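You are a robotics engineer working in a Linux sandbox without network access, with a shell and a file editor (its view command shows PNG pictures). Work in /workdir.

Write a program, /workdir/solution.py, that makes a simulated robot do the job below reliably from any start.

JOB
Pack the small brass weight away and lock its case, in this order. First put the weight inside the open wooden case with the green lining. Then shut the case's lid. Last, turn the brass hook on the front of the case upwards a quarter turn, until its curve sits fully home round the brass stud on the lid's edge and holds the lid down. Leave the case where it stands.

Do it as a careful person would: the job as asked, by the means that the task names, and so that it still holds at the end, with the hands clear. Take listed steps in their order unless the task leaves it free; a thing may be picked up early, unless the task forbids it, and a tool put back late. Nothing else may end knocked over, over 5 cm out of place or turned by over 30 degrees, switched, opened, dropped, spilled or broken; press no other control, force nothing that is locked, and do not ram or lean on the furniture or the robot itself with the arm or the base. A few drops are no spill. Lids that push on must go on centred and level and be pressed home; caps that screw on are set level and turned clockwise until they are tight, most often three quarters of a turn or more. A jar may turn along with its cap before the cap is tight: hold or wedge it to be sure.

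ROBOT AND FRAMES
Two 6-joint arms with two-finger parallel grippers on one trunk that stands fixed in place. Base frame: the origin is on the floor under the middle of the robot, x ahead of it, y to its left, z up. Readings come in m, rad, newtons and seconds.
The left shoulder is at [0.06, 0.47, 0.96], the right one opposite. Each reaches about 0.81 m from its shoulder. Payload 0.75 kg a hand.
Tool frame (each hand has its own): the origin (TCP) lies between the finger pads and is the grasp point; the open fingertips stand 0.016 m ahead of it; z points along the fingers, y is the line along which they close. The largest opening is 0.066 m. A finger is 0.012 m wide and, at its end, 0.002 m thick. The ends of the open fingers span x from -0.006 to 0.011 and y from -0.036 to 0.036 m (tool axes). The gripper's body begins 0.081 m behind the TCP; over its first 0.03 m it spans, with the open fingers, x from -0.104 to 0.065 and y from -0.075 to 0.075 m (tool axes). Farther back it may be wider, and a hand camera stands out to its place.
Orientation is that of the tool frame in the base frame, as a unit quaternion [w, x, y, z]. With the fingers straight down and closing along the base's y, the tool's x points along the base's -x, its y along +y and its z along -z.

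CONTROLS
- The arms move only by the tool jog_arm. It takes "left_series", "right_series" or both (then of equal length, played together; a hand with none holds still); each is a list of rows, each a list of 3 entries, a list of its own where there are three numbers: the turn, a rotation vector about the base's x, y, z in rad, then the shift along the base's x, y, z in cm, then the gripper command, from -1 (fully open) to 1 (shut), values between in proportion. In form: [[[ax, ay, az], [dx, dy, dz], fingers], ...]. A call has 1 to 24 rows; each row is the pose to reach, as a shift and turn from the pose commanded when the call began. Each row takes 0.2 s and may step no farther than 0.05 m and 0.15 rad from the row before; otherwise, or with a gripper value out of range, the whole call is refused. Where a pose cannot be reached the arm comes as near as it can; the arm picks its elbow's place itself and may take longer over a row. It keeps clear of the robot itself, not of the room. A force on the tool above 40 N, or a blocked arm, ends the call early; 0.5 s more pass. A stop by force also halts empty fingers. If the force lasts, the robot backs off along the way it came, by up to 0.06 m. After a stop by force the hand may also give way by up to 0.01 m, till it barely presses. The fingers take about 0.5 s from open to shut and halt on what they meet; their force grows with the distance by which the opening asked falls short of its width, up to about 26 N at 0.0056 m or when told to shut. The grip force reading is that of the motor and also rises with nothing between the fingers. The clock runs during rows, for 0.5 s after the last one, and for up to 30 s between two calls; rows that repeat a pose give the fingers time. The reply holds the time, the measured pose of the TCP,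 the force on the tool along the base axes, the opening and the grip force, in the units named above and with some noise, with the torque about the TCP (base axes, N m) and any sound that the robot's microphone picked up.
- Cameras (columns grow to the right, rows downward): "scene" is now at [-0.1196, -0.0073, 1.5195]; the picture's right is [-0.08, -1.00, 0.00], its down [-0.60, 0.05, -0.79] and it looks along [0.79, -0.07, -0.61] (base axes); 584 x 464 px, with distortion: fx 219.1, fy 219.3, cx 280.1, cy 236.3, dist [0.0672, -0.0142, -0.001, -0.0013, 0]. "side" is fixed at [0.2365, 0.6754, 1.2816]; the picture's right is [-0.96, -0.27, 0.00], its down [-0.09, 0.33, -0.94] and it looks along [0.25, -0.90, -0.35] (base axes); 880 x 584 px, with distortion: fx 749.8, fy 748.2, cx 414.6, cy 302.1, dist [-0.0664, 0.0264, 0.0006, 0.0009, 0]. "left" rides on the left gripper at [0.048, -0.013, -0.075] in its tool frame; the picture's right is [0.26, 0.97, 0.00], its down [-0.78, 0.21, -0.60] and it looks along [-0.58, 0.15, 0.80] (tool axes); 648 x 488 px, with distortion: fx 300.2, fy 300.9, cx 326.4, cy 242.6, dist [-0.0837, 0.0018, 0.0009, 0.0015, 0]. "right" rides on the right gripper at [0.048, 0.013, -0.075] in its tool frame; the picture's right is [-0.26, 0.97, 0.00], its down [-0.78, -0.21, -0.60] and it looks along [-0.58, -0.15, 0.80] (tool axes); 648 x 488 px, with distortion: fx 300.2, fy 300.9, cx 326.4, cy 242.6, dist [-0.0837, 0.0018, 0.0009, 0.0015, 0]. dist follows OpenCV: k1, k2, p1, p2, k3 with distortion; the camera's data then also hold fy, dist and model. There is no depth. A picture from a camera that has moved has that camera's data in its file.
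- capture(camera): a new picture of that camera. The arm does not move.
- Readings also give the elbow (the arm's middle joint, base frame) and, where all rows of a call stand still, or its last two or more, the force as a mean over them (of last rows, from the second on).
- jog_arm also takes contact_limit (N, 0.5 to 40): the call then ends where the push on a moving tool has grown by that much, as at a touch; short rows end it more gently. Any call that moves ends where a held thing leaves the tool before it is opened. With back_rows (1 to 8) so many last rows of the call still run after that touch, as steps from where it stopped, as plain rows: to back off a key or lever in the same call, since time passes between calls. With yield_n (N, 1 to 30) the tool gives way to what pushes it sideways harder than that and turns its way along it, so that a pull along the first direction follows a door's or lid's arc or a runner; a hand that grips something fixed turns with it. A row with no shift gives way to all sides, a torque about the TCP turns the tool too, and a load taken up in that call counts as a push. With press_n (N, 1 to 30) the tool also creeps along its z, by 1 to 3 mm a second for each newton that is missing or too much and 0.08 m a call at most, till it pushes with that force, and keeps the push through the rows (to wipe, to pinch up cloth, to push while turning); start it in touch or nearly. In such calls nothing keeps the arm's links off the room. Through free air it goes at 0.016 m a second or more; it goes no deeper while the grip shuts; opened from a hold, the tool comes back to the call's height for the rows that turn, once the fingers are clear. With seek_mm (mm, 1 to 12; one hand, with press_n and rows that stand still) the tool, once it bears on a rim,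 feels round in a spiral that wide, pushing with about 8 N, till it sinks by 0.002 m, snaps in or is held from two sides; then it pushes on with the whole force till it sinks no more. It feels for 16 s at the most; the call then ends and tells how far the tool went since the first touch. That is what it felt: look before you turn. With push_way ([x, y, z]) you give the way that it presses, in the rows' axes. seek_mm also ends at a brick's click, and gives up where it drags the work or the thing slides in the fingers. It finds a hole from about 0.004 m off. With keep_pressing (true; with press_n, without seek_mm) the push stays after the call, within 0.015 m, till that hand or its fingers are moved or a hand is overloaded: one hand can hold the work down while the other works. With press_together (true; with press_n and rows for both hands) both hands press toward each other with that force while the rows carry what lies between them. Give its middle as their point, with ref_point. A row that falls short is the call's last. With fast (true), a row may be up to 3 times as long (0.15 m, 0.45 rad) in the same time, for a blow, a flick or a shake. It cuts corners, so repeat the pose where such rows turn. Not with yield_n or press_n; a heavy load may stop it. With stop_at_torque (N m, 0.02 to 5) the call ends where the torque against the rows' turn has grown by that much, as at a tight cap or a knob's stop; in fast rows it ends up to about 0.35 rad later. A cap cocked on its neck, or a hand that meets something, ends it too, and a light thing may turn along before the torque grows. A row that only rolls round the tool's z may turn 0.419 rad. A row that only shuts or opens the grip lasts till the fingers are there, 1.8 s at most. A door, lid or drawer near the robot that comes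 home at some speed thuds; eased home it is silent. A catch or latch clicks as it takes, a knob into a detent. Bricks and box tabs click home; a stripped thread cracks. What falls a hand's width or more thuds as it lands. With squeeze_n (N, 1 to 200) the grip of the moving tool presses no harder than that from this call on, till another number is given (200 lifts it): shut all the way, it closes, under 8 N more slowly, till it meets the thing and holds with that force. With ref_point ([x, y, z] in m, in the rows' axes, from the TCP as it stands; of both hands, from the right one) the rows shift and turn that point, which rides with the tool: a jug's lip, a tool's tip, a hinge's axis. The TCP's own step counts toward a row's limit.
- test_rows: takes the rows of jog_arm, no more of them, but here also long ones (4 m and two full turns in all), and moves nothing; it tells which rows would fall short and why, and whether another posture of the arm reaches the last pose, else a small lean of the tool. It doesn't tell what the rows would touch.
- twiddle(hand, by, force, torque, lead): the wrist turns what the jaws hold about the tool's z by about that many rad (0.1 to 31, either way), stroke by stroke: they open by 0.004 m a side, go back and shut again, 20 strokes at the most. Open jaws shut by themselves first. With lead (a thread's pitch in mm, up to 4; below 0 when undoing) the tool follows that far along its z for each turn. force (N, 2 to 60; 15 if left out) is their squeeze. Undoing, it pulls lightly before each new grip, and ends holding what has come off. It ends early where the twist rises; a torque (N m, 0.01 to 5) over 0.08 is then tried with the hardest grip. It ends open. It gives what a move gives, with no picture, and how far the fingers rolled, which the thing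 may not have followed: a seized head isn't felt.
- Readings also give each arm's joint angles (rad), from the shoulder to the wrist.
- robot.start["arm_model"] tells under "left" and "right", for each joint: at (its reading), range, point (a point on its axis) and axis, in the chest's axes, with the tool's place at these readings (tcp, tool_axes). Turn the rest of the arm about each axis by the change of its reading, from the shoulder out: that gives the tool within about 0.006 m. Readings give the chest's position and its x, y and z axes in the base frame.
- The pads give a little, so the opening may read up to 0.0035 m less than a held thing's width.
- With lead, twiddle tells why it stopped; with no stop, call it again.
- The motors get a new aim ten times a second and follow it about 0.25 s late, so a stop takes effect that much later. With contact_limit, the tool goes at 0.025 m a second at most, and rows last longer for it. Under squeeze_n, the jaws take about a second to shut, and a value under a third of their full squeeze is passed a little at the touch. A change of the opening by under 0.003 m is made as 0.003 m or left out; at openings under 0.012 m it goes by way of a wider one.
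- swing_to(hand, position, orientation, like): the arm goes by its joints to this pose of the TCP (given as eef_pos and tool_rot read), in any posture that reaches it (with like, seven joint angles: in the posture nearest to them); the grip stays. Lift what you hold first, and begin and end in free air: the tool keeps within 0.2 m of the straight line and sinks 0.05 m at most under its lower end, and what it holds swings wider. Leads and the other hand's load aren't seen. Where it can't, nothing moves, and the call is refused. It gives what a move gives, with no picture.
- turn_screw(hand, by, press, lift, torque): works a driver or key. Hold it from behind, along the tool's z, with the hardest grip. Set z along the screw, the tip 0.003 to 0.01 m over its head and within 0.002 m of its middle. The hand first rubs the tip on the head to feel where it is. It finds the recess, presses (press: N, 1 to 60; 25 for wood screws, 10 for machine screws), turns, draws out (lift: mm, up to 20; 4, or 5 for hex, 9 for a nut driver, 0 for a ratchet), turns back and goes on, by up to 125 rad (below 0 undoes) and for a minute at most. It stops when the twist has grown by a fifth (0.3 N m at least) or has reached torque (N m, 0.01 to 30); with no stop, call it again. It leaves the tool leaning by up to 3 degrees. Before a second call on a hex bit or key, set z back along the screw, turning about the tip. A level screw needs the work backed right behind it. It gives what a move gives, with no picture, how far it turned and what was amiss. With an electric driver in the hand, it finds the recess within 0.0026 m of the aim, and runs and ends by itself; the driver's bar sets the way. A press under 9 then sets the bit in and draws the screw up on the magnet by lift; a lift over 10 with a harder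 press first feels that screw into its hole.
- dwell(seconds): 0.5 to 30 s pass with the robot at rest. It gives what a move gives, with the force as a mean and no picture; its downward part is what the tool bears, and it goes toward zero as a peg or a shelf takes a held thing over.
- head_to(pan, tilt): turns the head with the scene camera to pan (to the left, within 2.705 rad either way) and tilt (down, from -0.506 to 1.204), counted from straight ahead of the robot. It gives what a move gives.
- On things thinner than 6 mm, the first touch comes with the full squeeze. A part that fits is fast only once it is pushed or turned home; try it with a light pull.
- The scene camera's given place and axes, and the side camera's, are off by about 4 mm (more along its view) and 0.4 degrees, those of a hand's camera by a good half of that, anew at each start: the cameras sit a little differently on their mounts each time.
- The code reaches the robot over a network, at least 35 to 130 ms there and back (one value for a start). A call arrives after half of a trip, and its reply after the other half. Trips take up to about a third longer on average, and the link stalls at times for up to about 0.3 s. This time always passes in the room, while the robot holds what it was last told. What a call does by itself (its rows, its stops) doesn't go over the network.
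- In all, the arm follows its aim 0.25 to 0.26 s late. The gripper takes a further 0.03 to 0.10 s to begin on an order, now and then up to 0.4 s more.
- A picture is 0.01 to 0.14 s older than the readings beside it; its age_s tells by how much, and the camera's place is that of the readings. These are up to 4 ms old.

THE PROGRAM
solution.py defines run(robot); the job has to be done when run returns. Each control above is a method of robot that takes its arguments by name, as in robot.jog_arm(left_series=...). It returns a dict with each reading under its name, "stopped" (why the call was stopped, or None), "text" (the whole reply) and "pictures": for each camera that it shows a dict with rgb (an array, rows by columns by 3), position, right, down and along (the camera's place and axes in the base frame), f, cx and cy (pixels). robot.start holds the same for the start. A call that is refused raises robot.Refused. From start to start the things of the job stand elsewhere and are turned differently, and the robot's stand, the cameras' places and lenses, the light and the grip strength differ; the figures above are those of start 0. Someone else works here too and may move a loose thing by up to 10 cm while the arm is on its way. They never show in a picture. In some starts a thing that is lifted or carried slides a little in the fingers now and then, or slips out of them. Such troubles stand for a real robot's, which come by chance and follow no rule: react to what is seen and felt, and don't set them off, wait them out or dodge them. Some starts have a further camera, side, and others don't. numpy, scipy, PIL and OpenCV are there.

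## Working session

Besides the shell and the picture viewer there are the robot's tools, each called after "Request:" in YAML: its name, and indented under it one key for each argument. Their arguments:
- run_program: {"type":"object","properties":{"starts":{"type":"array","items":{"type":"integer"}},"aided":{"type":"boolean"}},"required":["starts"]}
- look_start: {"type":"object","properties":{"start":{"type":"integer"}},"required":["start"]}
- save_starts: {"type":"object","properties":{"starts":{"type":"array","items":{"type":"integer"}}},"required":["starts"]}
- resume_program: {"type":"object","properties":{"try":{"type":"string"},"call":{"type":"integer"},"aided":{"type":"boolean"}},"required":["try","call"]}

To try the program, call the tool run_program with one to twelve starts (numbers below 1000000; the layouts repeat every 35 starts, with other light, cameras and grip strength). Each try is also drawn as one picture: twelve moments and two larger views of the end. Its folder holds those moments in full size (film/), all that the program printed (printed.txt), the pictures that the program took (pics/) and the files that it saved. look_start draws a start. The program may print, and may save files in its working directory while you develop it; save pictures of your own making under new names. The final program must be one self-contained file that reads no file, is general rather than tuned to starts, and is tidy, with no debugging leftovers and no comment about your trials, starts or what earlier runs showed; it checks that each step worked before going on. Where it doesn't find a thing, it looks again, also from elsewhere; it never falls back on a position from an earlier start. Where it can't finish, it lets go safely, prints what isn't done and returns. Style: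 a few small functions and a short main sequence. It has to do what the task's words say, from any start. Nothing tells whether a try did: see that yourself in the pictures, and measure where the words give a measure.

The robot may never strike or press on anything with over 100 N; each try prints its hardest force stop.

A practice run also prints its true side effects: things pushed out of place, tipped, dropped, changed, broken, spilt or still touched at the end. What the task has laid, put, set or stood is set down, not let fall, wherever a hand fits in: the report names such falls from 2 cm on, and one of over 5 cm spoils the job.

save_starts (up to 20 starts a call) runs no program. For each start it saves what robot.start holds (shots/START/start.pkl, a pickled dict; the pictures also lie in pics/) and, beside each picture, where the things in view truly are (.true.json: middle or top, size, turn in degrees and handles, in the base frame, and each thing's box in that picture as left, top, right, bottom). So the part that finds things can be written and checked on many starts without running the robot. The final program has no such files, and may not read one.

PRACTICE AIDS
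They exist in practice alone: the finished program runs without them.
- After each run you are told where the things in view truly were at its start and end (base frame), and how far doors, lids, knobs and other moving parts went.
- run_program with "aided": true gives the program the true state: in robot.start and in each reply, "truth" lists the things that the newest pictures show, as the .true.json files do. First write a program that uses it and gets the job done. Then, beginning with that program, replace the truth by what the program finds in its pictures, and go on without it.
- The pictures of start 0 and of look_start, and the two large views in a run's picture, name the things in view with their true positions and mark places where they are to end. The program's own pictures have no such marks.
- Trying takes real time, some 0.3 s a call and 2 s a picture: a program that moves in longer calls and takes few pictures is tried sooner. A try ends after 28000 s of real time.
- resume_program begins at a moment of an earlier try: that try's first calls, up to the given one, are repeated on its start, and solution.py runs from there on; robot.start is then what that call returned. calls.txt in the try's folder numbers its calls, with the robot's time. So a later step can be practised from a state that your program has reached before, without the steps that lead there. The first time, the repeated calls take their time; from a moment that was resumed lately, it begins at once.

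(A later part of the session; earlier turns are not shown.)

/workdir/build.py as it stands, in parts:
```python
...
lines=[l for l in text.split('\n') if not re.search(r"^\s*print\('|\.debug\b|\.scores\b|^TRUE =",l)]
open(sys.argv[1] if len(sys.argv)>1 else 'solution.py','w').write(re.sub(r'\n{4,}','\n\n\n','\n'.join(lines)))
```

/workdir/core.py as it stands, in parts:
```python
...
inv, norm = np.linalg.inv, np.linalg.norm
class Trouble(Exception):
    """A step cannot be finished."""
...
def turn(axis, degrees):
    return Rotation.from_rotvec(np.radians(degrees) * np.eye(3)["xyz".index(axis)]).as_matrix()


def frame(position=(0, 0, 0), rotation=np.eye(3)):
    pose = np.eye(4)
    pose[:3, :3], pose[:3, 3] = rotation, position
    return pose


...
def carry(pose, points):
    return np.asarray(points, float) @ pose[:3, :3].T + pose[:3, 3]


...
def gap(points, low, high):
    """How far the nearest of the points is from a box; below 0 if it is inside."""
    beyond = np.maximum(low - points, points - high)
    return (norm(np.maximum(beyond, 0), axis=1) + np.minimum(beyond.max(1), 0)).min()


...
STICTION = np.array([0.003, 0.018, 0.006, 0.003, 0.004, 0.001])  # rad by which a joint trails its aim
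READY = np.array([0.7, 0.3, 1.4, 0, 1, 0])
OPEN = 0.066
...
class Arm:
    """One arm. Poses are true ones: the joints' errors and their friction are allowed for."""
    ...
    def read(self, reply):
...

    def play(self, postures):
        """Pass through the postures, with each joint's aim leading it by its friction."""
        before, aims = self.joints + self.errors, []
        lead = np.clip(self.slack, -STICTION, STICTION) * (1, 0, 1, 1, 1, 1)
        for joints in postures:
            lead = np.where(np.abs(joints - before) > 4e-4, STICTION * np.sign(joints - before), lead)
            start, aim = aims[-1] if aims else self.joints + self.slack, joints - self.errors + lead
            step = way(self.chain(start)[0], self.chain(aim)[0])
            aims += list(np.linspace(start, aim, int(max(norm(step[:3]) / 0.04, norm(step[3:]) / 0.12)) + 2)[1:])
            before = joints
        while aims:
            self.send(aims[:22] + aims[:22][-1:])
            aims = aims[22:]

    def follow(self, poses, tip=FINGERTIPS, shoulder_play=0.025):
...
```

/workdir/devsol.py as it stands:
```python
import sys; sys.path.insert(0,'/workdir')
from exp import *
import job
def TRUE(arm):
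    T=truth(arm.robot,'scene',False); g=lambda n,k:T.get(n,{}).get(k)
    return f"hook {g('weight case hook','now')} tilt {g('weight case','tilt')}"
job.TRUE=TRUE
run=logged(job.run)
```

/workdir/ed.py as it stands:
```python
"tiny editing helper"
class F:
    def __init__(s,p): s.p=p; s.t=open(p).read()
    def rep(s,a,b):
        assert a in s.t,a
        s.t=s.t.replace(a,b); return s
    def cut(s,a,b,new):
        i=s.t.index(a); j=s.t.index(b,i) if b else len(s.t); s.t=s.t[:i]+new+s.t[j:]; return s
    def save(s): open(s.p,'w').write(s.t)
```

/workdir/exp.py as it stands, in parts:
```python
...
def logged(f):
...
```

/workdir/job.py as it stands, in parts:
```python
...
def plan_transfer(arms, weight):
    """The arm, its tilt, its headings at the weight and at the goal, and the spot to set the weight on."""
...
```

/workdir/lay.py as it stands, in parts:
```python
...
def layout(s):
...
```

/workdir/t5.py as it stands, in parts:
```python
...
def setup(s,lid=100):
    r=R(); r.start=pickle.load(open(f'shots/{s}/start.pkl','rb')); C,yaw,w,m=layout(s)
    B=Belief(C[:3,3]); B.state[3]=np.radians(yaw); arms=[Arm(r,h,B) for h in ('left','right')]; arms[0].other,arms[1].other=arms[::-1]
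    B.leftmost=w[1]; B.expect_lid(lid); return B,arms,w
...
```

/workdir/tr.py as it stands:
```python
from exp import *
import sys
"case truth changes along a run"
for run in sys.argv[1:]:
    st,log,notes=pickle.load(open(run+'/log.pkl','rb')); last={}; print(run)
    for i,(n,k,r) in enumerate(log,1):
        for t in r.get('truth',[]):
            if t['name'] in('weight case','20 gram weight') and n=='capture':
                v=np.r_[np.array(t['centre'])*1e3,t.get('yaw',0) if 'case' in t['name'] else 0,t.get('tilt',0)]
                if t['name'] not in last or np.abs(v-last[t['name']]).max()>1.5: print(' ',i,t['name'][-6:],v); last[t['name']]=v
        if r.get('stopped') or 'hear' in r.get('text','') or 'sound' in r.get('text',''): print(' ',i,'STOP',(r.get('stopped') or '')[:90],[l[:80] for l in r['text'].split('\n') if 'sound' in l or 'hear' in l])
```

```bash
cd /workdir; for s in 11 5 18; do echo == $s; cut -c1-130 runs/021_start$s/dbg.txt; done; python3 tr.py runs/021_start18 | cut -c1-120; cat rd.py; python3 rd.py runs/021_start18 78 95 | cut -c1-220
```

```text
== 11
MODE: 0.7
cost 1.39
plan right 32 [38.  2.] [  8.9 -17.8]
weight [390.9  82.9 853.7] [0. 0. 1.] [0.75, 0.9]
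weight [390.8  82.9 853.8] [0. 0. 1.] [0.77, 0.95]
pack_weight: the weight slipped
cost 5.75
plan right 32 [36.  2.] [ 8.1 -7.2]
pack_weight: the weight is gone from its place
Done.
== 5
MODE: 0.8
cost 1.48
plan right 32 [21.  8.] [ 9.1 -4.4]
weight [399.5  69.3 854.9] [0. 0. 1.] [0.76, 0.9]
weight [398.6  68.9 854.9] [0. 0. 1.] [0.77, 0.94]
pack_weight: the weight slipped
cost 5.53
plan right 22 [35.  8.] [ -9.3 -16.4]
pack_weight: the weight is gone from its place
Done.
== 18
MODE: check
cost 2.57
plan left 32 [-10. -22.] [ 5.1 41.6]
weight [453.7 149.3 854.2] [0. 0. 1.] [0.85, 0.97]
weight [453.6 149.2 854.3] [0. 0. 1.] [0.88, 0.99]
pack_weight: injected
cost 2.61
plan left 32 [ -3. -22.] [ 4.5 41.4]
weight [454.7 149.1 854.1] [0. 0. 1.] [0.84, 0.96]
  nomatch call 63 0.57 0
weight [454.3 148.9 854.1] [0. 0. 1.] [0.85, 0.98]
placed [ 4.5 41.5 14.5] [0.75, 0.95]
stand_clear: the left arm stopped short: stopped in row 3 (left hand): the force on the tool passed its limit at 40 N (the reading
stand_clear: the left arm stopped short: stopped in row 4 (left hand): the force on the tool passed its limit at 40 N (the reading
stand_clear: the left arm stopped short: stopped in row 5 (left hand): the force on the tool passed its limit at 40 N (the reading
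stand_clear: the left arm stopped short: stopped in row 5 (left hand): the force on the tool passed its limit at 40 N (the reading
Done.
runs/021_start18
  6 weight [453. 150. 860.   0.   0.]
  6 t case [491. -70. 872. -94.   0.]
  68 weight [497. -30. 909.   0.   1.]
  81 weight [498. -29. 868.   0.   0.]
  83 STOP stopped in row 3 (left hand): the force on the tool passed its limit at 40 N (the readings []
  86 STOP stopped in row 4 (left hand): the force on the tool passed its limit at 40 N (the readings []
  87 STOP stopped in row 5 (left hand): the force on the tool passed its limit at 40 N (the readings []
  88 STOP stopped in row 5 (left hand): the force on the tool passed its limit at 40 N (the readings []
from exp import *
import sys
st,log,notes=pickle.load(open(sys.argv[1]+'/log.pkl','rb'))
a=int(sys.argv[2]) if len(sys.argv)>2 else 0; b=int(sys.argv[3]) if len(sys.argv)>3 else 9999
for n in notes:
    if n[0]=='send' and a<=n[1]<=b:
        _,i,side,q0,aims,q,state,pose=n; r=log[i-1][2]; C=frame(state[:3],turn('z',np.degrees(state[3])))
        print(i,side[0],len(aims),'%.1f'%r['time'],'q',np.round(np.degrees(q)).astype(int),'lag',np.round((aims[-1]-q)*1e3).astype(int),'at',(inv(C)@pose)[:3,3]*1e3,'F',np.round(r[side+'_wrist_force']).astype(int),r['stopped'] or '')
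78 l 3 194.1 q [ 53  51  51 -18  52  39] lag [-1 11 -8  0  3 -4] at [ 1.8 42.5 27.9] F [-4  6  5] 
79 l 7 196.1 q [ 53  51  42 -16  63  35] lag [  2  -3 -32  -2   5 -13] at [-1.7 44.4 66.8] F [-17  24  -5] 
80 l 3 197.3 q [ 53  51  39 -16  64  34] lag [-4  1  3 -7 -3  3] at [ 2.  41.2 81.9] F [-21  27  -5] 
82 l 5 199.1 q [ 54  48  37 -16  70  33] lag [  2 -53  19   2 -10  -1] at [-12.2  44.  118. ] F [-2  3 -9] 
83 l 23 202.5 q [ 54  47  38 -16  70  33] lag [  33 -631  916  -71 -268  146] at [-14.8  45.4 125.9] F [-21  27  -7] stopped in row 3 (left hand): the force on the tool passed its limit at 40 N (the readings are from aft
84 l 5 204.1 q [ 55  46  33 -15  77  32] lag [  5 -45  -1   2   8  -2] at [-27.1  48.7 161.7] F [ 6 -6 -6] 
85 l 3 205.3 q [ 55  45  31 -15  79  31] lag [  3 -40  39  -3 -18   8] at [-28.6  49.6 173.2] F [ -2   1 -10] 
86 l 23 208.3 q [ 55  43  34 -15  78  32] lag [  32 -633  904  -48 -250  121] at [-34.8  52.3 187.2] F [-19  27 -11] stopped in row 4 (left hand): the force on the tool passed its limit at 40 N (the readings are from aft
87 l 23 211.4 q [ 55  41  38 -15  77  32] lag [  36 -631  836  -45 -209  112] at [-39.3  55.8 184.6] F [-20  28 -12] stopped in row 5 (left hand): the force on the tool passed its limit at 40 N (the readings are from aft
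88 l 23 214.4 q [ 55  39  41 -16  76  32] lag [   3 -652  826   -2 -134   75] at [-45.   61.8 184.8] F [-20  28 -11] stopped in row 5 (left hand): the force on the tool passed its limit at 40 N (the readings are from aft
89 l 23 221.1 q [ 43 -10  91  -1  95  22] lag [  2 -28  30  -3  -9  -1] at [-216.5  307.9  262.7] F [ 11 -11   9] 
90 l 6 222.9 q [ 40 -20 103   2  99  20] lag [  3 -13   6   3  -4  -1] at [-270.7  354.3  254. ] F [ 9 -9  8] 
91 l 3 224.7 q [ 41 -20 103   2  99  20] lag [  2 -12   5   3  -4  -3] at [-270.9  354.2  254. ] F [0 0 1] 
92 r 3 225.9 q [ 43 -21 101  -1  96  20] lag [ 4 -1 12 -5 -6  1] at [-221.  -247.6  262.6] F [ 1  0 -1] 
94 l 3 227.2 q [ 41 -20 103   2  99  20] lag [  2 -12   5   3  -4  -3] at [-269.7  355.1  253.8] F [0 0 2] 
95 r 3 228.4 q [ 43 -21 101  -1  96  20] lag [ 4 -1 12 -5 -6  1] at [-221.7 -246.9  262.6] F [0 0 0] 
```

View /workdir/runs/021_start18/film.png

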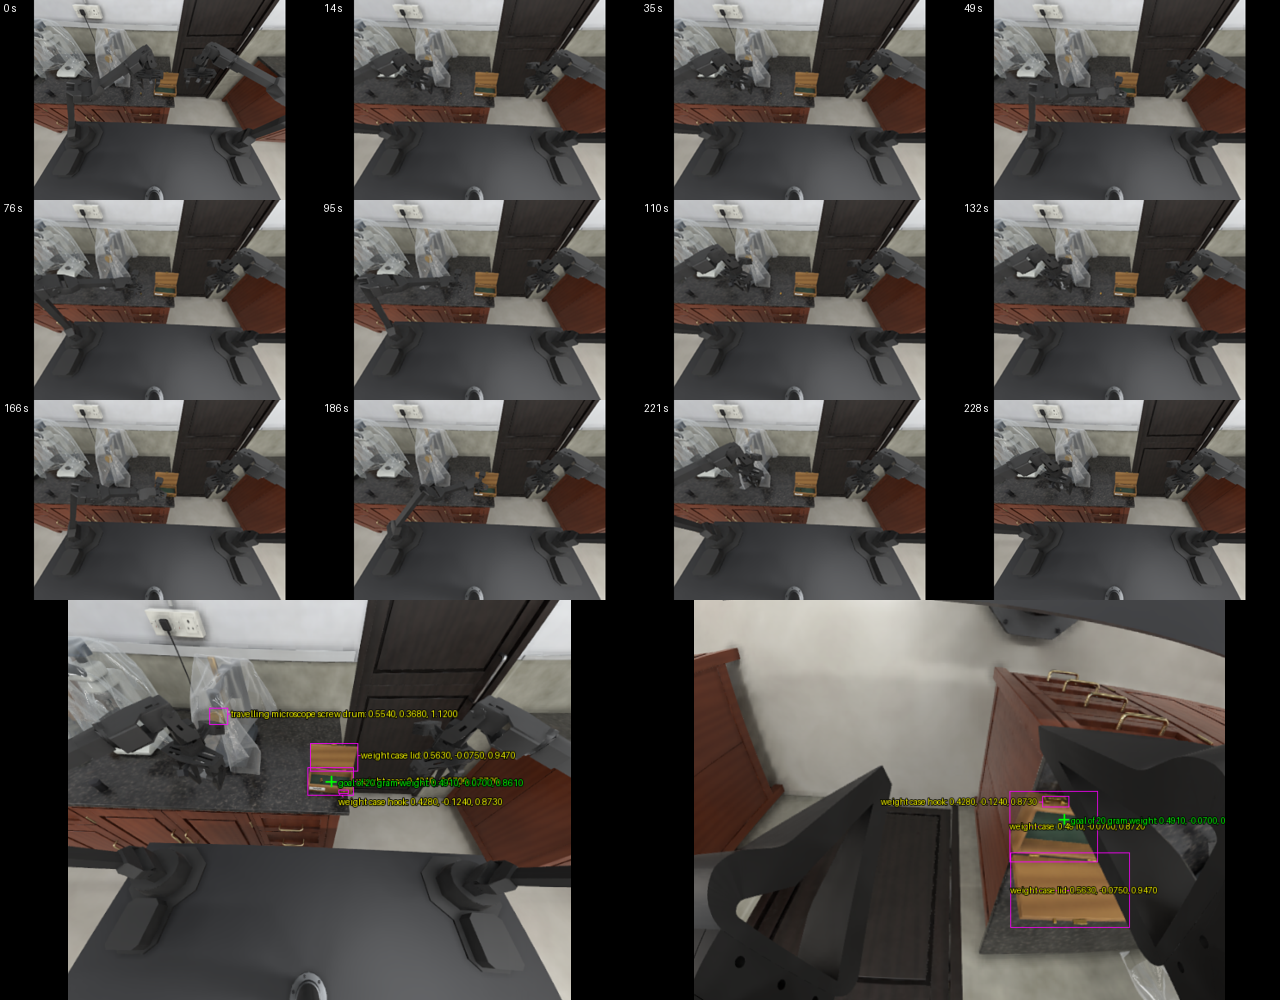

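```bash
cd /workdir && cat > fr.py <<'E'
from exp import *
import sys
"friction reading against elbow angle"
for run in sys.argv[1:]:
    st,log,notes=pickle.load(open(run+'/log.pkl','rb')); out=[]
    for side in('left','right'):
        rows=[]
        for n in notes:
            if n[0]=='send' and n[2]==side:
                _,i,_,q0,aims,q,state,pose=n; r=log[i-1][2]; F=np.array(r[side+'_wrist_force'])
                T={t['name']:t for t in r.get('truth',[])}
                if T.get('weight case lid',{}).get('now',100)<1 and pose[2,3]<0.94: continue
                rows.append((norm(F)*np.sin(q[2]/2),norm(F),np.degrees(min(q[2],aims[:,2].min())),i))
        rows=np.array(rows); k=rows[:,1].argmax(); e=rows[:,2].argmin()
        out.append(f"{side[0]}: k {np.sort(rows[:,0])[-2]:.1f} Fmax {rows[k,1]:.0f}@{rows[k,2]:.0f} minelbow {rows[e,2]:.0f}#{rows[e,3]:.0f}")
    print(run[5:],*out)
E
python3 fr.py runs/015_* runs/017_* runs/018_* runs/019_* runs/021_start18;  python3 rd.py runs/017_start18 36 50 | cut -c1-150
```

```text
015_start13 l: k 12.5 Fmax 21@73 minelbow 69#42 r: k 12.5 Fmax 26@52 minelbow 51#56
015_start15 l: k 12.6 Fmax 32@42 minelbow 39#46 r: k 13.9 Fmax 28@38 minelbow 38#59
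015_start19 l: k 13.2 Fmax 29@52 minelbow 48#34 r: k 13.0 Fmax 23@69 minelbow 35#3
015_start23 l: k 13.7 Fmax 33@51 minelbow 44#23 r: k 13.5 Fmax 21@79 minelbow 52#4
015_start27 l: k 11.2 Fmax 29@44 minelbow 44#72 r: k 13.9 Fmax 27@47 minelbow 45#42
015_start30 l: k 12.7 Fmax 27@57 minelbow 50#1 r: k 14.0 Fmax 23@55 minelbow 55#59
017_start12 l: k 11.6 Fmax 27@48 minelbow 42#1 r: k 12.2 Fmax 17@91 minelbow 64#4
017_start16 l: k 11.1 Fmax 26@54 minelbow 54#39 r: k 12.4 Fmax 21@66 minelbow 66#6
017_start18 l: k 15.0 Fmax 36@40 minelbow 38#1 r: k 11.4 Fmax 16@102 minelbow 80#4
017_start4 l: k 12.3 Fmax 31@46 minelbow 44#38 r: k 13.1 Fmax 24@63 minelbow 46#3
017_start5 l: k 13.1 Fmax 32@49 minelbow 49#80 r: k 11.7 Fmax 25@56 minelbow 46#33
017_start7 l: k 13.2 Fmax 27@59 minelbow 57#39 r: k 13.2 Fmax 27@61 minelbow 51#3
017_start8 l: k 10.8 Fmax 23@53 minelbow 44#1 r: k 12.5 Fmax 21@61 minelbow 54#37
017_start9 l: k 11.5 Fmax 24@53 minelbow 26#1 r: k 12.6 Fmax 23@59 minelbow 58#25
018_start11 l: k 11.7 Fmax 31@54 minelbow 52#108 r: k 12.6 Fmax 23@61 minelbow 52#33
018_start14 l: k 11.2 Fmax 25@53 minelbow 49#38 r: k 12.3 Fmax 22@67 minelbow 58#57
018_start17 l: k 12.0 Fmax 27@51 minelbow 49#32 r: k 13.3 Fmax 25@62 minelbow 54#3
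018_start20 l: k 11.6 Fmax 33@49 minelbow 47#117 r: k 13.0 Fmax 30@43 minelbow 41#48
018_start21 l: k 12.7 Fmax 34@41 minelbow 41#60 r: k 12.1 Fmax 23@52 minelbow 51#76
018_start22 l: k 12.2 Fmax 28@50 minelbow 47#43 r: k 13.1 Fmax 26@62 minelbow 50#60
018_start24 l: k 10.8 Fmax 22@57 minelbow 57#106 r: k 13.4 Fmax 25@65 minelbow 55#3
018_start6 l: k 12.5 Fmax 33@40 minelbow 36#35 r: k 12.4 Fmax 23@61 minelbow 60#3
019_start25 l: k 13.9 Fmax 35@44 minelbow 41#39 r: k 12.6 Fmax 21@73 minelbow 64#4
019_start26 l: k 13.3 Fmax 32@49 minelbow 49#105 r: k 13.3 Fmax 20@49 minelbow 49#42
019_start28 l: k 13.2 Fmax 30@47 minelbow 44#67 r: k 13.6 Fmax 18@78 minelbow 68#3
019_start29 l: k 11.0 Fmax 26@52 minelbow 50#41 r: k 15.3 Fmax 26@61 minelbow 60#58
019_start32 l: k 11.3 Fmax 19@71 minelbow 68#1 r: k 13.2 Fmax 25@63 minelbow 35#3
019_start33 l: k 12.8 Fmax 36@46 minelbow 46#137 r: k 15.0 Fmax 35@44 minelbow 43#43
019_start34 l: k 11.4 Fmax 29@39 minelbow 39#114 r: k 12.5 Fmax 26@50 minelbow 48#50
021_start18 l: k 14.9 Fmax 37@40 minelbow 31#85 r: k 10.3 Fmax 15@82 minelbow 80#4
37 l 2 92.3 q [ 53  51  39 -16  64  35] lag [  2  -1  13  -7 -12  -3] at [ 2.5 41.5 81.2] F [-19  27  -6] 
38 l 2 93.3 q [ 53  51  39 -16  63  35] lag [-2 -1  8 -7  1 -1] at [ 3.6 41.6 76.7] F [  9 -14   5] 
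39 l 5 94.9 q [ 53  51  48 -19  54  38] lag [ -2   1 -13   6  12  -2] at [ 2.3 43.7 32. ] F [ 13 -17   2] 
40 l 2 95.8 q [ 53  51  48 -18  55  38] lag [ -2   2 -21   9   7  -4] at [ 1.9 45.3 33.3] F [-11  12  -3] 
41 l 2 96.8 q [ 53  51  48 -18  55  38] lag [ 2 -1 -5  1  1  0] at [ 2.4 41.3 36.8] F [-11  16  -4] 
42 l 3 98.0 q [ 53  51  48 -18  53  39] lag [ -4  -2  21  -3 -11   7] at [ 3.4 40.9 33.2] F [ 11 -15   2] 
43 l 3 99.2 q [ 53  51  49 -19  53  39] lag [-3  4 -4  0  8 -4] at [ 2.8 42.4 29.4] F [-3  2  0] 
44 l 3 100.3 q [ 53  51  49 -19  53  39] lag [ -3   5   9  -4 -13   3] at [ 2.8 42.5 29.3] F [ 10 -14   5] 
45 l 3 102.1 q [ 53  51  49 -19  53  39] lag [ -3   7   6  -2 -10   0] at [ 2.8 42.6 29.4] F [ 1 -1  0] 
46 l 6 104.2 q [ 53  51  40 -16  64  35] lag [  4  -2 -11  -2   6  -4] at [ 2.3 42.9 75.4] F [-14  18  -7] 
48 l 23 122.5 q [ 51   3  84 -11  76  32] lag [ -8 -25  44   4 -21  -2] at [-142.4  215.7  239. ] F [ 12 -15   6] 
49 l 11 125.3 q [ 40 -20 101   2  99  20] lag [  7 -18  31   2 -19  -1] at [-269.4  352.   259.8] F [10 -9  7] 
50 r 3 126.5 q [ 41 -20 101  -1  96  20] lag [ 6 -4 11 -7 -5  5] at [-215.5 -250.8  262.6] F [1 0 0] 
```

```bash
cd /workdir && python3 - <<'E'
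from ed import F
c=F('core.py')
c.rep('''        while aims:
            self.send(aims[:22] + aims[:22][-1:])
            aims = aims[22:]
''','''        while aims:
            self.send_through(aims[:22] + aims[:22][-1:])
            aims = aims[22:]
''')
c.rep('''    def play(self, postures):''','''    def send_through(self, aims):
        """A stretched arm reads its own friction as a force, so go on from where that stops it."""
        for tries_left in range(5, -1, -1):
            try:
                return self.send(aims)
            except Trouble:
                if not tries_left or self.joints[2] > STRETCHED:
                    raise
                aims = aims[np.argmin(norm(aims - self.joints, axis=1)):]

    def play(self, postures):''')
c.rep('''READY = np.array''','''STRETCHED = 0.85  # rad of the elbow
READY = np.array''').save()
E
cat > faulttest.py <<'E'
import sys; sys.path.insert(0,'/workdir')
from exp import *
import job
# (left arm's first joint reading -> fault); a fault is (step, n-th send of the step, share of the rows played)
FAULTS=__FAULTS__
def wrapped(robot):
    key=min(FAULTS,key=lambda k:norm(np.subtract(k,robot.start['left_joint angles']+robot.start['right_joint angles'])))
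    name,when,share=FAULTS[key]; S={'step':None,'done':False,'n':0}; print('FAULT:',name,when,share)
    def mark(obj,fn):
        f=getattr(obj,fn)
        def g(*a,**k):
            old=S['step']; S['step']=fn
            try: return f(*a,**k)
            finally: S['step']=old
        g.__name__=fn; setattr(obj,fn,g)
    mark(job,name)
    send=Arm.send
    def s(self,aims,*a,**k):
        if S['step']==name and not S['done']:
            S['n']+=1
            if when(self,aims,S['n']) if callable(when) else S['n']==when:
                S['done']=True; send(self,aims[:max(1,int(len(aims)*share))],*a,**k); raise Trouble('injected')
        return send(self,aims,*a,**k)
    Arm.send=s; Arm.send_through=(lambda f:lambda self,aims:f(self,aims) if S['done'] or S['step']!=name else self.send(aims))(Arm.send_through)
    job.run(robot)
run=logged(wrapped)
E
cat > mkfault.py <<'E'
import pickle,sys
F=eval(sys.argv[1]); rows=[]
for s,f in F.items():
    st=pickle.load(open(f'shots/{s}/start.pkl','rb')); rows.append(f"{tuple(st['left_joint angles']+st['right_joint angles'])}:{f}")
open('solution.py','w').write(open('faulttest.py').read().replace('__FAULTS__','{'+',\n'.join(rows)+'}'))
E
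python3 mkfault.py "{18:\"('set_down',5,1)\", 4:\"('shut_lid',lambda a,aims,n:len(aims)>18 and a.pose[2,3]>.98 and norm(a.pose[:2,3]-a.belief.case[:2,3])<.14 and abs(a.chain(aims[-1])[0][2,3]-.95)<.03,.25)\", 5:\"('shut_lid',lambda a,aims,n:len(aims)>18 and a.pose[2,3]>.98 and norm(a.pose[:2,3]-a.belief.case[:2,3])<.14 and abs(a.chain(aims[-1])[0][2,3]-.95)<.03,.7)\", 7:\"('sweep_hook',7,1)\", 13:\"('bear_down',9,1)\", 20:\"('sweep_hook',9,1)\"}"; head -c 600 solution.py
```

```text
import sys; sys.path.insert(0,'/workdir')
from exp import *
import job
# (left arm's first joint reading -> fault); a fault is (step, n-th send of the step, share of the rows played)
FAULTS={(1.072, 0.506, 0.0, 0.661, 0.002, 1.986, 1.072, 0.859, -0.007, 0.0, 1.403, 0.0, 1.756, 0.857):('set_down',5,1),
(1.04, 0.171, 0.0, 1.178, 0.0, 1.805, 1.038, 1.065, 0.422, 0.0, 0.801, 0.002, 1.93, 1.061):('shut_lid',lambda a,aims,n:len(aims)>18 and a.pose[2,3]>.98 and norm(a.pose[:2,3]-a.belief.case[:2,3])<.14 and abs(a.chain(aims[-1])[0][2,3]-.95)<.03,.25),
(1.047, 0.269, 0.0, 1.04, 0.0, 1.847, 1.047, 1.04
```

Request:
run_program:
  starts: [18,4,5,7,13,20]
  aided: true

```text
start 18: the program ran to its end; ended at 419 s after 171 calls; force stops 1, the hardest at 40 N; side effects: none; picture: runs/022_start18/film.png
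truly, at the start (base frame, m): 20 gram weight middle [0.453, 0.15, 0.86], turned -102.0 degrees; weight case middle [0.491, -0.07, 0.872], turned -94.0 degrees; weight case lid middle [0.563, -0.076, 0.947], turned to 100.0 degrees (shut 0.0, open 100.0); weight case hook middle [0.428, -0.124, 0.873], turned to 90.0 degrees (shut 0.0, open 90.0); travelling microscope screw drum middle [0.554, 0.368, 1.12], turned to 0.0 degrees (shut 0.0, open 3600.0)
truly, at the end (base frame, m): 20 gram weight middle [0.503, -0.025, 0.868], turned -156.0 degrees; weight case middle [0.497, -0.066, 0.872], turned -94.0 degrees; weight case lid middle [0.497, -0.066, 0.902], turned to -0.0 degrees (shut 0.0, open 100.0); weight case hook middle [0.435, -0.11, 0.889], turned to 0.0 degrees (shut 0.0, open 90.0); travelling microscope screw drum middle [0.554, 0.368, 1.12], turned to 0.0 degrees (shut 0.0, open 3600.0)
truly, parts that move: weight case lid turns from 0 (shut) to 100 (open) degrees: 100 at the start, -0 to 100 on the way, -0 at the end; weight case hook turns from 0 (shut) to 90 (open) degrees: 90 at the start, -0 to 90 on the way, 0 at the end; travelling microscope screw drum turns from 0 (shut) to 3600 (open) degrees: 0 at the start, 0 to 0 on the way, 0 at the end; microscope bench third top drawer slides from 0 (shut) to 370 (open) mm: 0 at the start, 0 to 0 on the way, 0 at the end; microscope bench third upper drawer slides from 0 (shut) to 370 (open) mm: 0 at the start, 0 to 0 on the way, 0 at the end; travelling microscope carriage slides from 0 (shut) to 50 (open) mm: 0 at the start, 0 to 0 on the way, 0 at the end
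FAULT: set_down 5 1
pack_weight: injected
Done.

start 4: the program ran to its end; ended at 349 s after 133 calls; force stops 0; side effects: none; picture: runs/022_start4/film.png
truly, at the start (base frame, m): 20 gram weight middle [0.397, 0.107, 0.86], turned 169.0 degrees; weight case middle [0.57, 0.044, 0.872], turned -99.0 degrees; weight case lid middle [0.642, 0.033, 0.947], turned to 100.0 degrees (shut 0.0, open 100.0); weight case hook middle [0.503, -0.005, 0.873], turned to 90.0 degrees (shut 0.0, open 90.0); travelling microscope screw drum middle [0.554, 0.318, 1.12], turned to 0.0 degrees (shut 0.0, open 3600.0)
truly, at the end (base frame, m): 20 gram weight middle [0.587, 0.077, 0.868], turned 172.0 degrees; weight case middle [0.574, 0.049, 0.872], turned -100.0 degrees; weight case lid middle [0.574, 0.049, 0.902], turned to -0.0 degrees (shut 0.0, open 100.0); weight case hook middle [0.507, 0.011, 0.889], turned to 0.0 degrees (shut 0.0, open 90.0); travelling microscope screw drum middle [0.554, 0.318, 1.12], turned to 0.0 degrees (shut 0.0, open 3600.0)
truly, parts that move: weight case lid turns from 0 (shut) to 100 (open) degrees: 100 at the start, -0 to 100 on the way, -0 at the end; weight case hook turns from 0 (shut) to 90 (open) degrees: 90 at the start, -0 to 90 on the way, 0 at the end; travelling microscope screw drum turns from 0 (shut) to 3600 (open) degrees: 0 at the start, 0 to 0 on the way, 0 at the end; microscope bench third top drawer slides from 0 (shut) to 370 (open) mm: 0 at the start, 0 to 0 on the way, 0 at the end; microscope bench third upper drawer slides from 0 (shut) to 370 (open) mm: 0 at the start, 0 to 0 on the way, 0 at the end; travelling microscope carriage slides from 0 (shut) to 50 (open) mm: 0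 at the start, 0 to 0 on the way, 0 at the end
FAULT: shut_lid <function <lambda> at 0x7f8d72b50a40> 0.25
shut_lid: injected
Done.

start 5: the program ran to its end; ended at 320 s after 117 calls; force stops 0; side effects: none; picture: runs/022_start5/film.png
truly, at the start (base frame, m): 20 gram weight middle [0.396, 0.068, 0.86], turned 171.0 degrees; weight case middle [0.486, -0.033, 0.872], turned -82.0 degrees; weight case lid middle [0.558, -0.024, 0.947], turned to 100.0 degrees (shut 0.0, open 100.0); weight case hook middle [0.436, -0.099, 0.873], turned to 90.0 degrees (shut 0.0, open 90.0); travelling microscope screw drum middle [0.554, 0.318, 1.12], turned to 0.0 degrees (shut 0.0, open 3600.0)
truly, at the end (base frame, m): 20 gram weight middle [0.5, -0.034, 0.868], turned 158.0 degrees; weight case middle [0.489, -0.029, 0.872], turned -83.0 degrees; weight case lid middle [0.489, -0.029, 0.902], turned to -0.0 degrees (shut 0.0, open 100.0); weight case hook middle [0.437, -0.084, 0.889], turned to 0.0 degrees (shut 0.0, open 90.0); travelling microscope screw drum middle [0.554, 0.318, 1.12], turned to 0.0 degrees (shut 0.0, open 3600.0)
truly, parts that move: weight case lid turns from 0 (shut) to 100 (open) degrees: 100 at the start, -0 to 100 on the way, -0 at the end; weight case hook turns from 0 (shut) to 90 (open) degrees: 90 at the start, -0 to 90 on the way, 0 at the end; travelling microscope screw drum turns from 0 (shut) to 3600 (open) degrees: 0 at the start, 0 to 0 on the way, 0 at the end; microscope bench third top drawer slides from 0 (shut) to 370 (open) mm: 0 at the start, 0 to 0 on the way, 0 at the end; microscope bench third upper drawer slides from 0 (shut) to 370 (open) mm: 0 at the start, 0 to 0 on the way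, 0 at the end
FAULT: shut_lid <function <lambda> at 0x7fd5ab5e6840> 0.7
shut_lid: injected
Done.

start 7: the program ran to its end; ended at 423 s after 168 calls; force stops 0; side effects: none; picture: runs/022_start7/film.png
truly, at the start (base frame, m): 20 gram weight middle [0.445, 0.231, 0.86], turned -179.0 degrees; weight case middle [0.566, 0.093, 0.872], turned -101.0 degrees; weight case lid middle [0.637, 0.079, 0.947], turned to 100.0 degrees (shut 0.0, open 100.0); weight case hook middle [0.497, 0.047, 0.873], turned to 90.0 degrees (shut 0.0, open 90.0); travelling microscope screw drum middle [0.554, 0.418, 1.12], turned to 0.0 degrees (shut 0.0, open 3600.0); travelling microscope cover middle [0.733, 0.442, 1.06], its own corners [[0.981, 0.594, 0.85], [0.513, 0.605, 0.85], [0.509, 0.308, 0.877], [0.967, 0.359, 0.915]], 23% lying open
truly, at the end (base frame, m): 20 gram weight middle [0.58, 0.097, 0.868], turned 164.0 degrees; weight case middle [0.569, 0.096, 0.872], turned -103.0 degrees; weight case lid middle [0.569, 0.096, 0.902], turned to -0.0 degrees (shut 0.0, open 100.0); weight case hook middle [0.501, 0.062, 0.889], turned to 0.0 degrees (shut 0.0, open 90.0); travelling microscope screw drum middle [0.554, 0.418, 1.12], turned to 0.0 degrees (shut 0.0, open 3600.0)
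truly, parts that move: weight case lid turns from 0 (shut) to 100 (open) degrees: 100 at the start, -0 to 100 on the way, -0 at the end; weight case hook turns from 0 (shut) to 90 (open) degrees: 90 at the start, -0 to 90 on the way, 0 at the end; travelling microscope screw drum turns from 0 (shut) to 3600 (open) degrees: 0 at the start, 0 to 0 on the way, 0 at the end; microscope bench third top drawer slides from 0 (shut) to 370 (open) mm: 0 at the start, 0 to 0 on the way, 0 at the end; microscope bench third upper drawer slides from 0 (shut) to 370 (open) mm: 0 at the start, 0 to 0 on the way, 0 at the end; travelling microscope zero button slides from 0 (shut) to 3 (open) mm: -0 at the start, -0 to -0 on the way, -0 at the end; travelling microscope carriage slides from 0 (shut) to 50 (open) mm: 0 at the start, 0 to 0 on the way, 0 at the end
FAULT: sweep_hook 7 1
turn_hook: injected
Done.

start 13: the program ran to its end; ended at 410 s after 149 calls; force stops 0; side effects: none; picture: runs/022_start13/film.png
truly, at the start (base frame, m): 20 gram weight middle [0.429, 0.248, 0.86], turned 175.0 degrees; weight case middle [0.547, 0.146, 0.872], turned -97.0 degrees; weight case lid middle [0.619, 0.138, 0.947], turned to 100.0 degrees (shut 0.0, open 100.0); weight case hook middle [0.482, 0.095, 0.873], turned to 90.0 degrees (shut 0.0, open 90.0); travelling microscope screw drum middle [0.554, 0.418, 1.12], turned to 0.0 degrees (shut 0.0, open 3600.0)
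truly, at the end (base frame, m): 20 gram weight middle [0.559, 0.148, 0.868], turned 158.0 degrees; weight case middle [0.549, 0.15, 0.872], turned -97.0 degrees; weight case lid middle [0.549, 0.15, 0.902], turned to -0.0 degrees (shut 0.0, open 100.0); weight case hook middle [0.484, 0.109, 0.889], turned to 0.0 degrees (shut 0.0, open 90.0); travelling microscope screw drum middle [0.554, 0.418, 1.12], turned to 0.0 degrees (shut 0.0, open 3600.0)
truly, parts that move: weight case lid turns from 0 (shut) to 100 (open) degrees: 100 at the start, -0 to 100 on the way, -0 at the end; weight case hook turns from 0 (shut) to 90 (open) degrees: 90 at the start, -0 to 90 on the way, 0 at the end; travelling microscope screw drum turns from 0 (shut) to 3600 (open) degrees: 0 at the start, 0 to 0 on the way, 0 at the end; microscope bench third top drawer slides from 0 (shut) to 370 (open) mm: 0 at the start, 0 to 0 on the way, 0 at the end; microscope bench third upper drawer slides from 0 (shut) to 370 (open) mm: 0 at the start, 0 to 0 on the way, 0 at the end; travelling microscope carriage slides from 0 (shut) to 50 (open) mm: 0 at the start, 0 to 0 on the way, 0 at the end
FAULT: bear_down 9 1
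turn_hook: injected
Done.

start 20: the program ran to its end; ended at 363 s after 153 calls; force stops 0; side effects: none; picture: runs/022_start20/film.png
truly, at the start (base frame, m): 20 gram weight middle [0.46, 0.041, 0.86], turned -84.0 degrees; weight case middle [0.557, -0.033, 0.872], turned -96.0 degrees; weight case lid middle [0.629, -0.041, 0.947], turned to 100.0 degrees (shut 0.0, open 100.0); weight case hook middle [0.493, -0.085, 0.873], turned to 90.0 degrees (shut 0.0, open 90.0); travelling microscope screw drum middle [0.554, 0.268, 1.12], turned to 0.0 degrees (shut 0.0, open 3600.0)
truly, at the end (base frame, m): 20 gram weight middle [0.565, -0.069, 0.868], turned -137.0 degrees; weight case middle [0.56, -0.032, 0.872], turned -95.0 degrees; weight case lid middle [0.56, -0.032, 0.902], turned to -0.0 degrees (shut 0.0, open 100.0); weight case hook middle [0.498, -0.075, 0.889], turned to 0.0 degrees (shut 0.0, open 90.0); travelling microscope screw drum middle [0.554, 0.268, 1.12], turned to 0.0 degrees (shut 0.0, open 3600.0)
truly, parts that move: weight case lid turns from 0 (shut) to 100 (open) degrees: 100 at the start, -0 to 100 on the way, -0 at the end; weight case hook turns from 0 (shut) to 90 (open) degrees: 90 at the start, -0 to 90 on the way, 0 at the end; travelling microscope screw drum turns from 0 (shut) to 3600 (open) degrees: 0 at the start, 0 to 0 on the way, 0 at the end; microscope bench third top drawer slides from 0 (shut) to 370 (open) mm: 0 at the start, 0 to 0 on the way, 0 at the end; microscope bench third upper drawer slides from 0 (shut) to 370 (open) mm: 0 at the start, 0 to 0 on the way, 0 at the end; travelling microscope carriage slides from 0 (shut) to 50 (open) mm: 0 at the start, 0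 to 0 on the way, 0 at the end
FAULT: sweep_hook 9 1
turn_hook: injected
Done.
```

```bash
cd /workdir; python3 - <<'E'
from exp import *
import glob
for run in sorted(glob.glob('runs/01[4-9]*')+glob.glob('runs/02*')):
    try: st,log,notes=pickle.load(open(run+'/log.pkl','rb'))
    except Exception: continue
    last=None; C=None
    for i,(n,k,r) in enumerate(log,1):
        T={t['name']:t for t in r.get('truth',[])}
        if 'weight case' in T and C is None: c=T['weight case']; C=frame(c['centre'],turn('z',c['yaw']+90))
        if '20 gram weight' in T and n=='capture':
            w=np.array(T['20 gram weight']['centre'])
            if w[2]>0.862: break
            if last is not None and norm(w-last)>0.012: print(run[5:],i,last[:2]*1e3,w[:2]*1e3,round(norm(w-last)*1e3),'case frame',carry(inv(C),w)[:2]*1e3)
            last=w
E
cat > t9.py <<'E'
"plans for a moved weight"
from t5 import *
import job,multiprocessing as mp,io,contextlib
job.TOO_RISKY=30
def one(a):
    s,k=a; B,arms,w=setup(s); rng=np.random.default_rng(s*10+k); m=layout(s)[3]
    for _ in range(999):
        ang=rng.uniform(0,6.283); p=w+np.r_[np.cos(ang),np.sin(ang),0]*rng.uniform(.05,.1); q=carry(inv(B.case),p)
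        if gap(q[None]*(1,1,0),np.array((-.062,-.1,-1)),np.array((.09,.1,1)))>.022 and p[0]>.365 and (p[1]<m[1]-.12 or p[0]<.42): break
    p[2]=.857; B.leftmost=max(w[1],p[1]); o=io.StringIO()
    with contextlib.redirect_stdout(o):
        try: r=job.plan_transfer(arms,frame(p))
        except Trouble: r=None
    return s,p[:2]*1e3,q[:2]*1e3,float(o.getvalue().split()[-1]) if r else 99,r and (r[0].side,r[1],round(r[2]),round(r[4]*1e3))
if __name__=='__main__':
    R_=mp.Pool(2).map(one,[(s,k) for s in range(35) for k in range(3)],1); pickle.dump(R_,open('v/moved.pkl','wb'))
    print(np.percentile([r[3] for r in R_],[50,75,90,95,100]))
    for r in R_:
        if r[3]>4.5: print(*r)
E
grep -n "def layout" -A8 t3.py lay.py | head -20; OMP_NUM_THREADS=1 timeout 570 python3 t9.py
```

```text
015_start30 24 [396. 174.] [347. 122.] 71 case frame [-52.6 185.6]
017_start16 25 [459. 143.] [548. 153.] 90 case frame [ 38.8 168. ]
017_start8 28 [436. 106.] [393. 135.] 52 case frame [-81.5 257.9]
017_start9 26 [441.  56.] [526.  83.] 89 case frame [ -6.1 182.7]
018_start21 23 [462.  99.] [380. 105.] 82 case frame [-169.2  106. ]
019_start28 25 [427. 104.] [357. 104.] 70 case frame [-133.3  131.8]
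019_start29 19 [464.  79.] [431. 163.] 90 case frame [-119.  113.]
020_start0 33 [466. 151.] [482. 108.] 46 case frame [-68.  58.]
020_start11 28 [387.  81.] [371. -13.] 95 case frame [-105.   13.]
020_start20 34 [460.  41.] [484.  31.] 26 case frame [-79.3  56. ]
020_start4 24 [397. 107.] [348.  65.] 65 case frame [-222.6  -14. ]
020_start4 34 [348.  65.] [369.  65.] 21 case frame [-201.8  -10.7]
020_start6 32 [458. 190.] [453. 206.] 17 case frame [-84.8 217.1]
021_start2 29 [433. 162.] [469.  97.] 74 case frame [-17.1 106.9]
021_start24 24 [471. 197.] [424. 229.] 57 case frame [-126.  129.]
021_start24 34 [424. 229.] [460. 172.] 67 case frame [-90.  72.]
022_start18 26 [453. 150.] [518. 144.] 65 case frame [ 12.  215.4]
lay.py:3:def layout(s):
lay.py-4-    T={}
lay.py-5-    for f in glob.glob(f'/workdir/shots/{s}/pics/*.true.json'):
lay.py-6-        for t in json.load(open(f))['things']: T[t['name']]=t
lay.py-7-    c=T['weight case']; 
lay.py-8-    ax=T['weight case lid']['axis']; yaw=np.degrees(np.arctan2(-ax[0],ax[1]))
lay.py-9-    C=frame(np.array(c['centre'])-[0,0,.022],turn('z',yaw))
lay.py-10-    w=np.array(T['20 gram weight']['centre'])-[0,0,.010] if '20 gram weight' in T else None
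lay.py-11-    m=np.array(T['travelling microscope screw drum']['pivot']) if 'travelling microscope screw drum' in T else None
```

```bash
cd /workdir && pkill -f t9.py; (OMP_NUM_THREADS=1 nohup python3 t9.py > v/t9.out 2>&1 &) ; sed -i 's/^def TRUE(arm):/def TRUE(arm):\n    return ""/' devsol.py; cp devsol.py solution.py; cat > summ2.py <<'E'
import sys,re
"one line per dev run"
for r in sys.argv[1:]:
    L=open(r+'/dbg.txt').read().split('\n'); g=lambda p:[l for l in L if l.startswith(p)]
    print(r[5:],'cost',*[l.split()[1] for l in g('cost')],'|',*[l.split()[1][0]+l.split()[2] for l in g('plan')],'| w',*[l.split()[-1][:-1] for l in g('weight')+g('placed')],'| hook',*[l.split()[1][0] for l in g('hook')],*['/'.join(l.split()[1:]) for l in g('angle')],'| nomatch',*[l.split()[2]+':'+l.split()[3] for l in g('  nomatch')])
E
```

```text
(no output)
```

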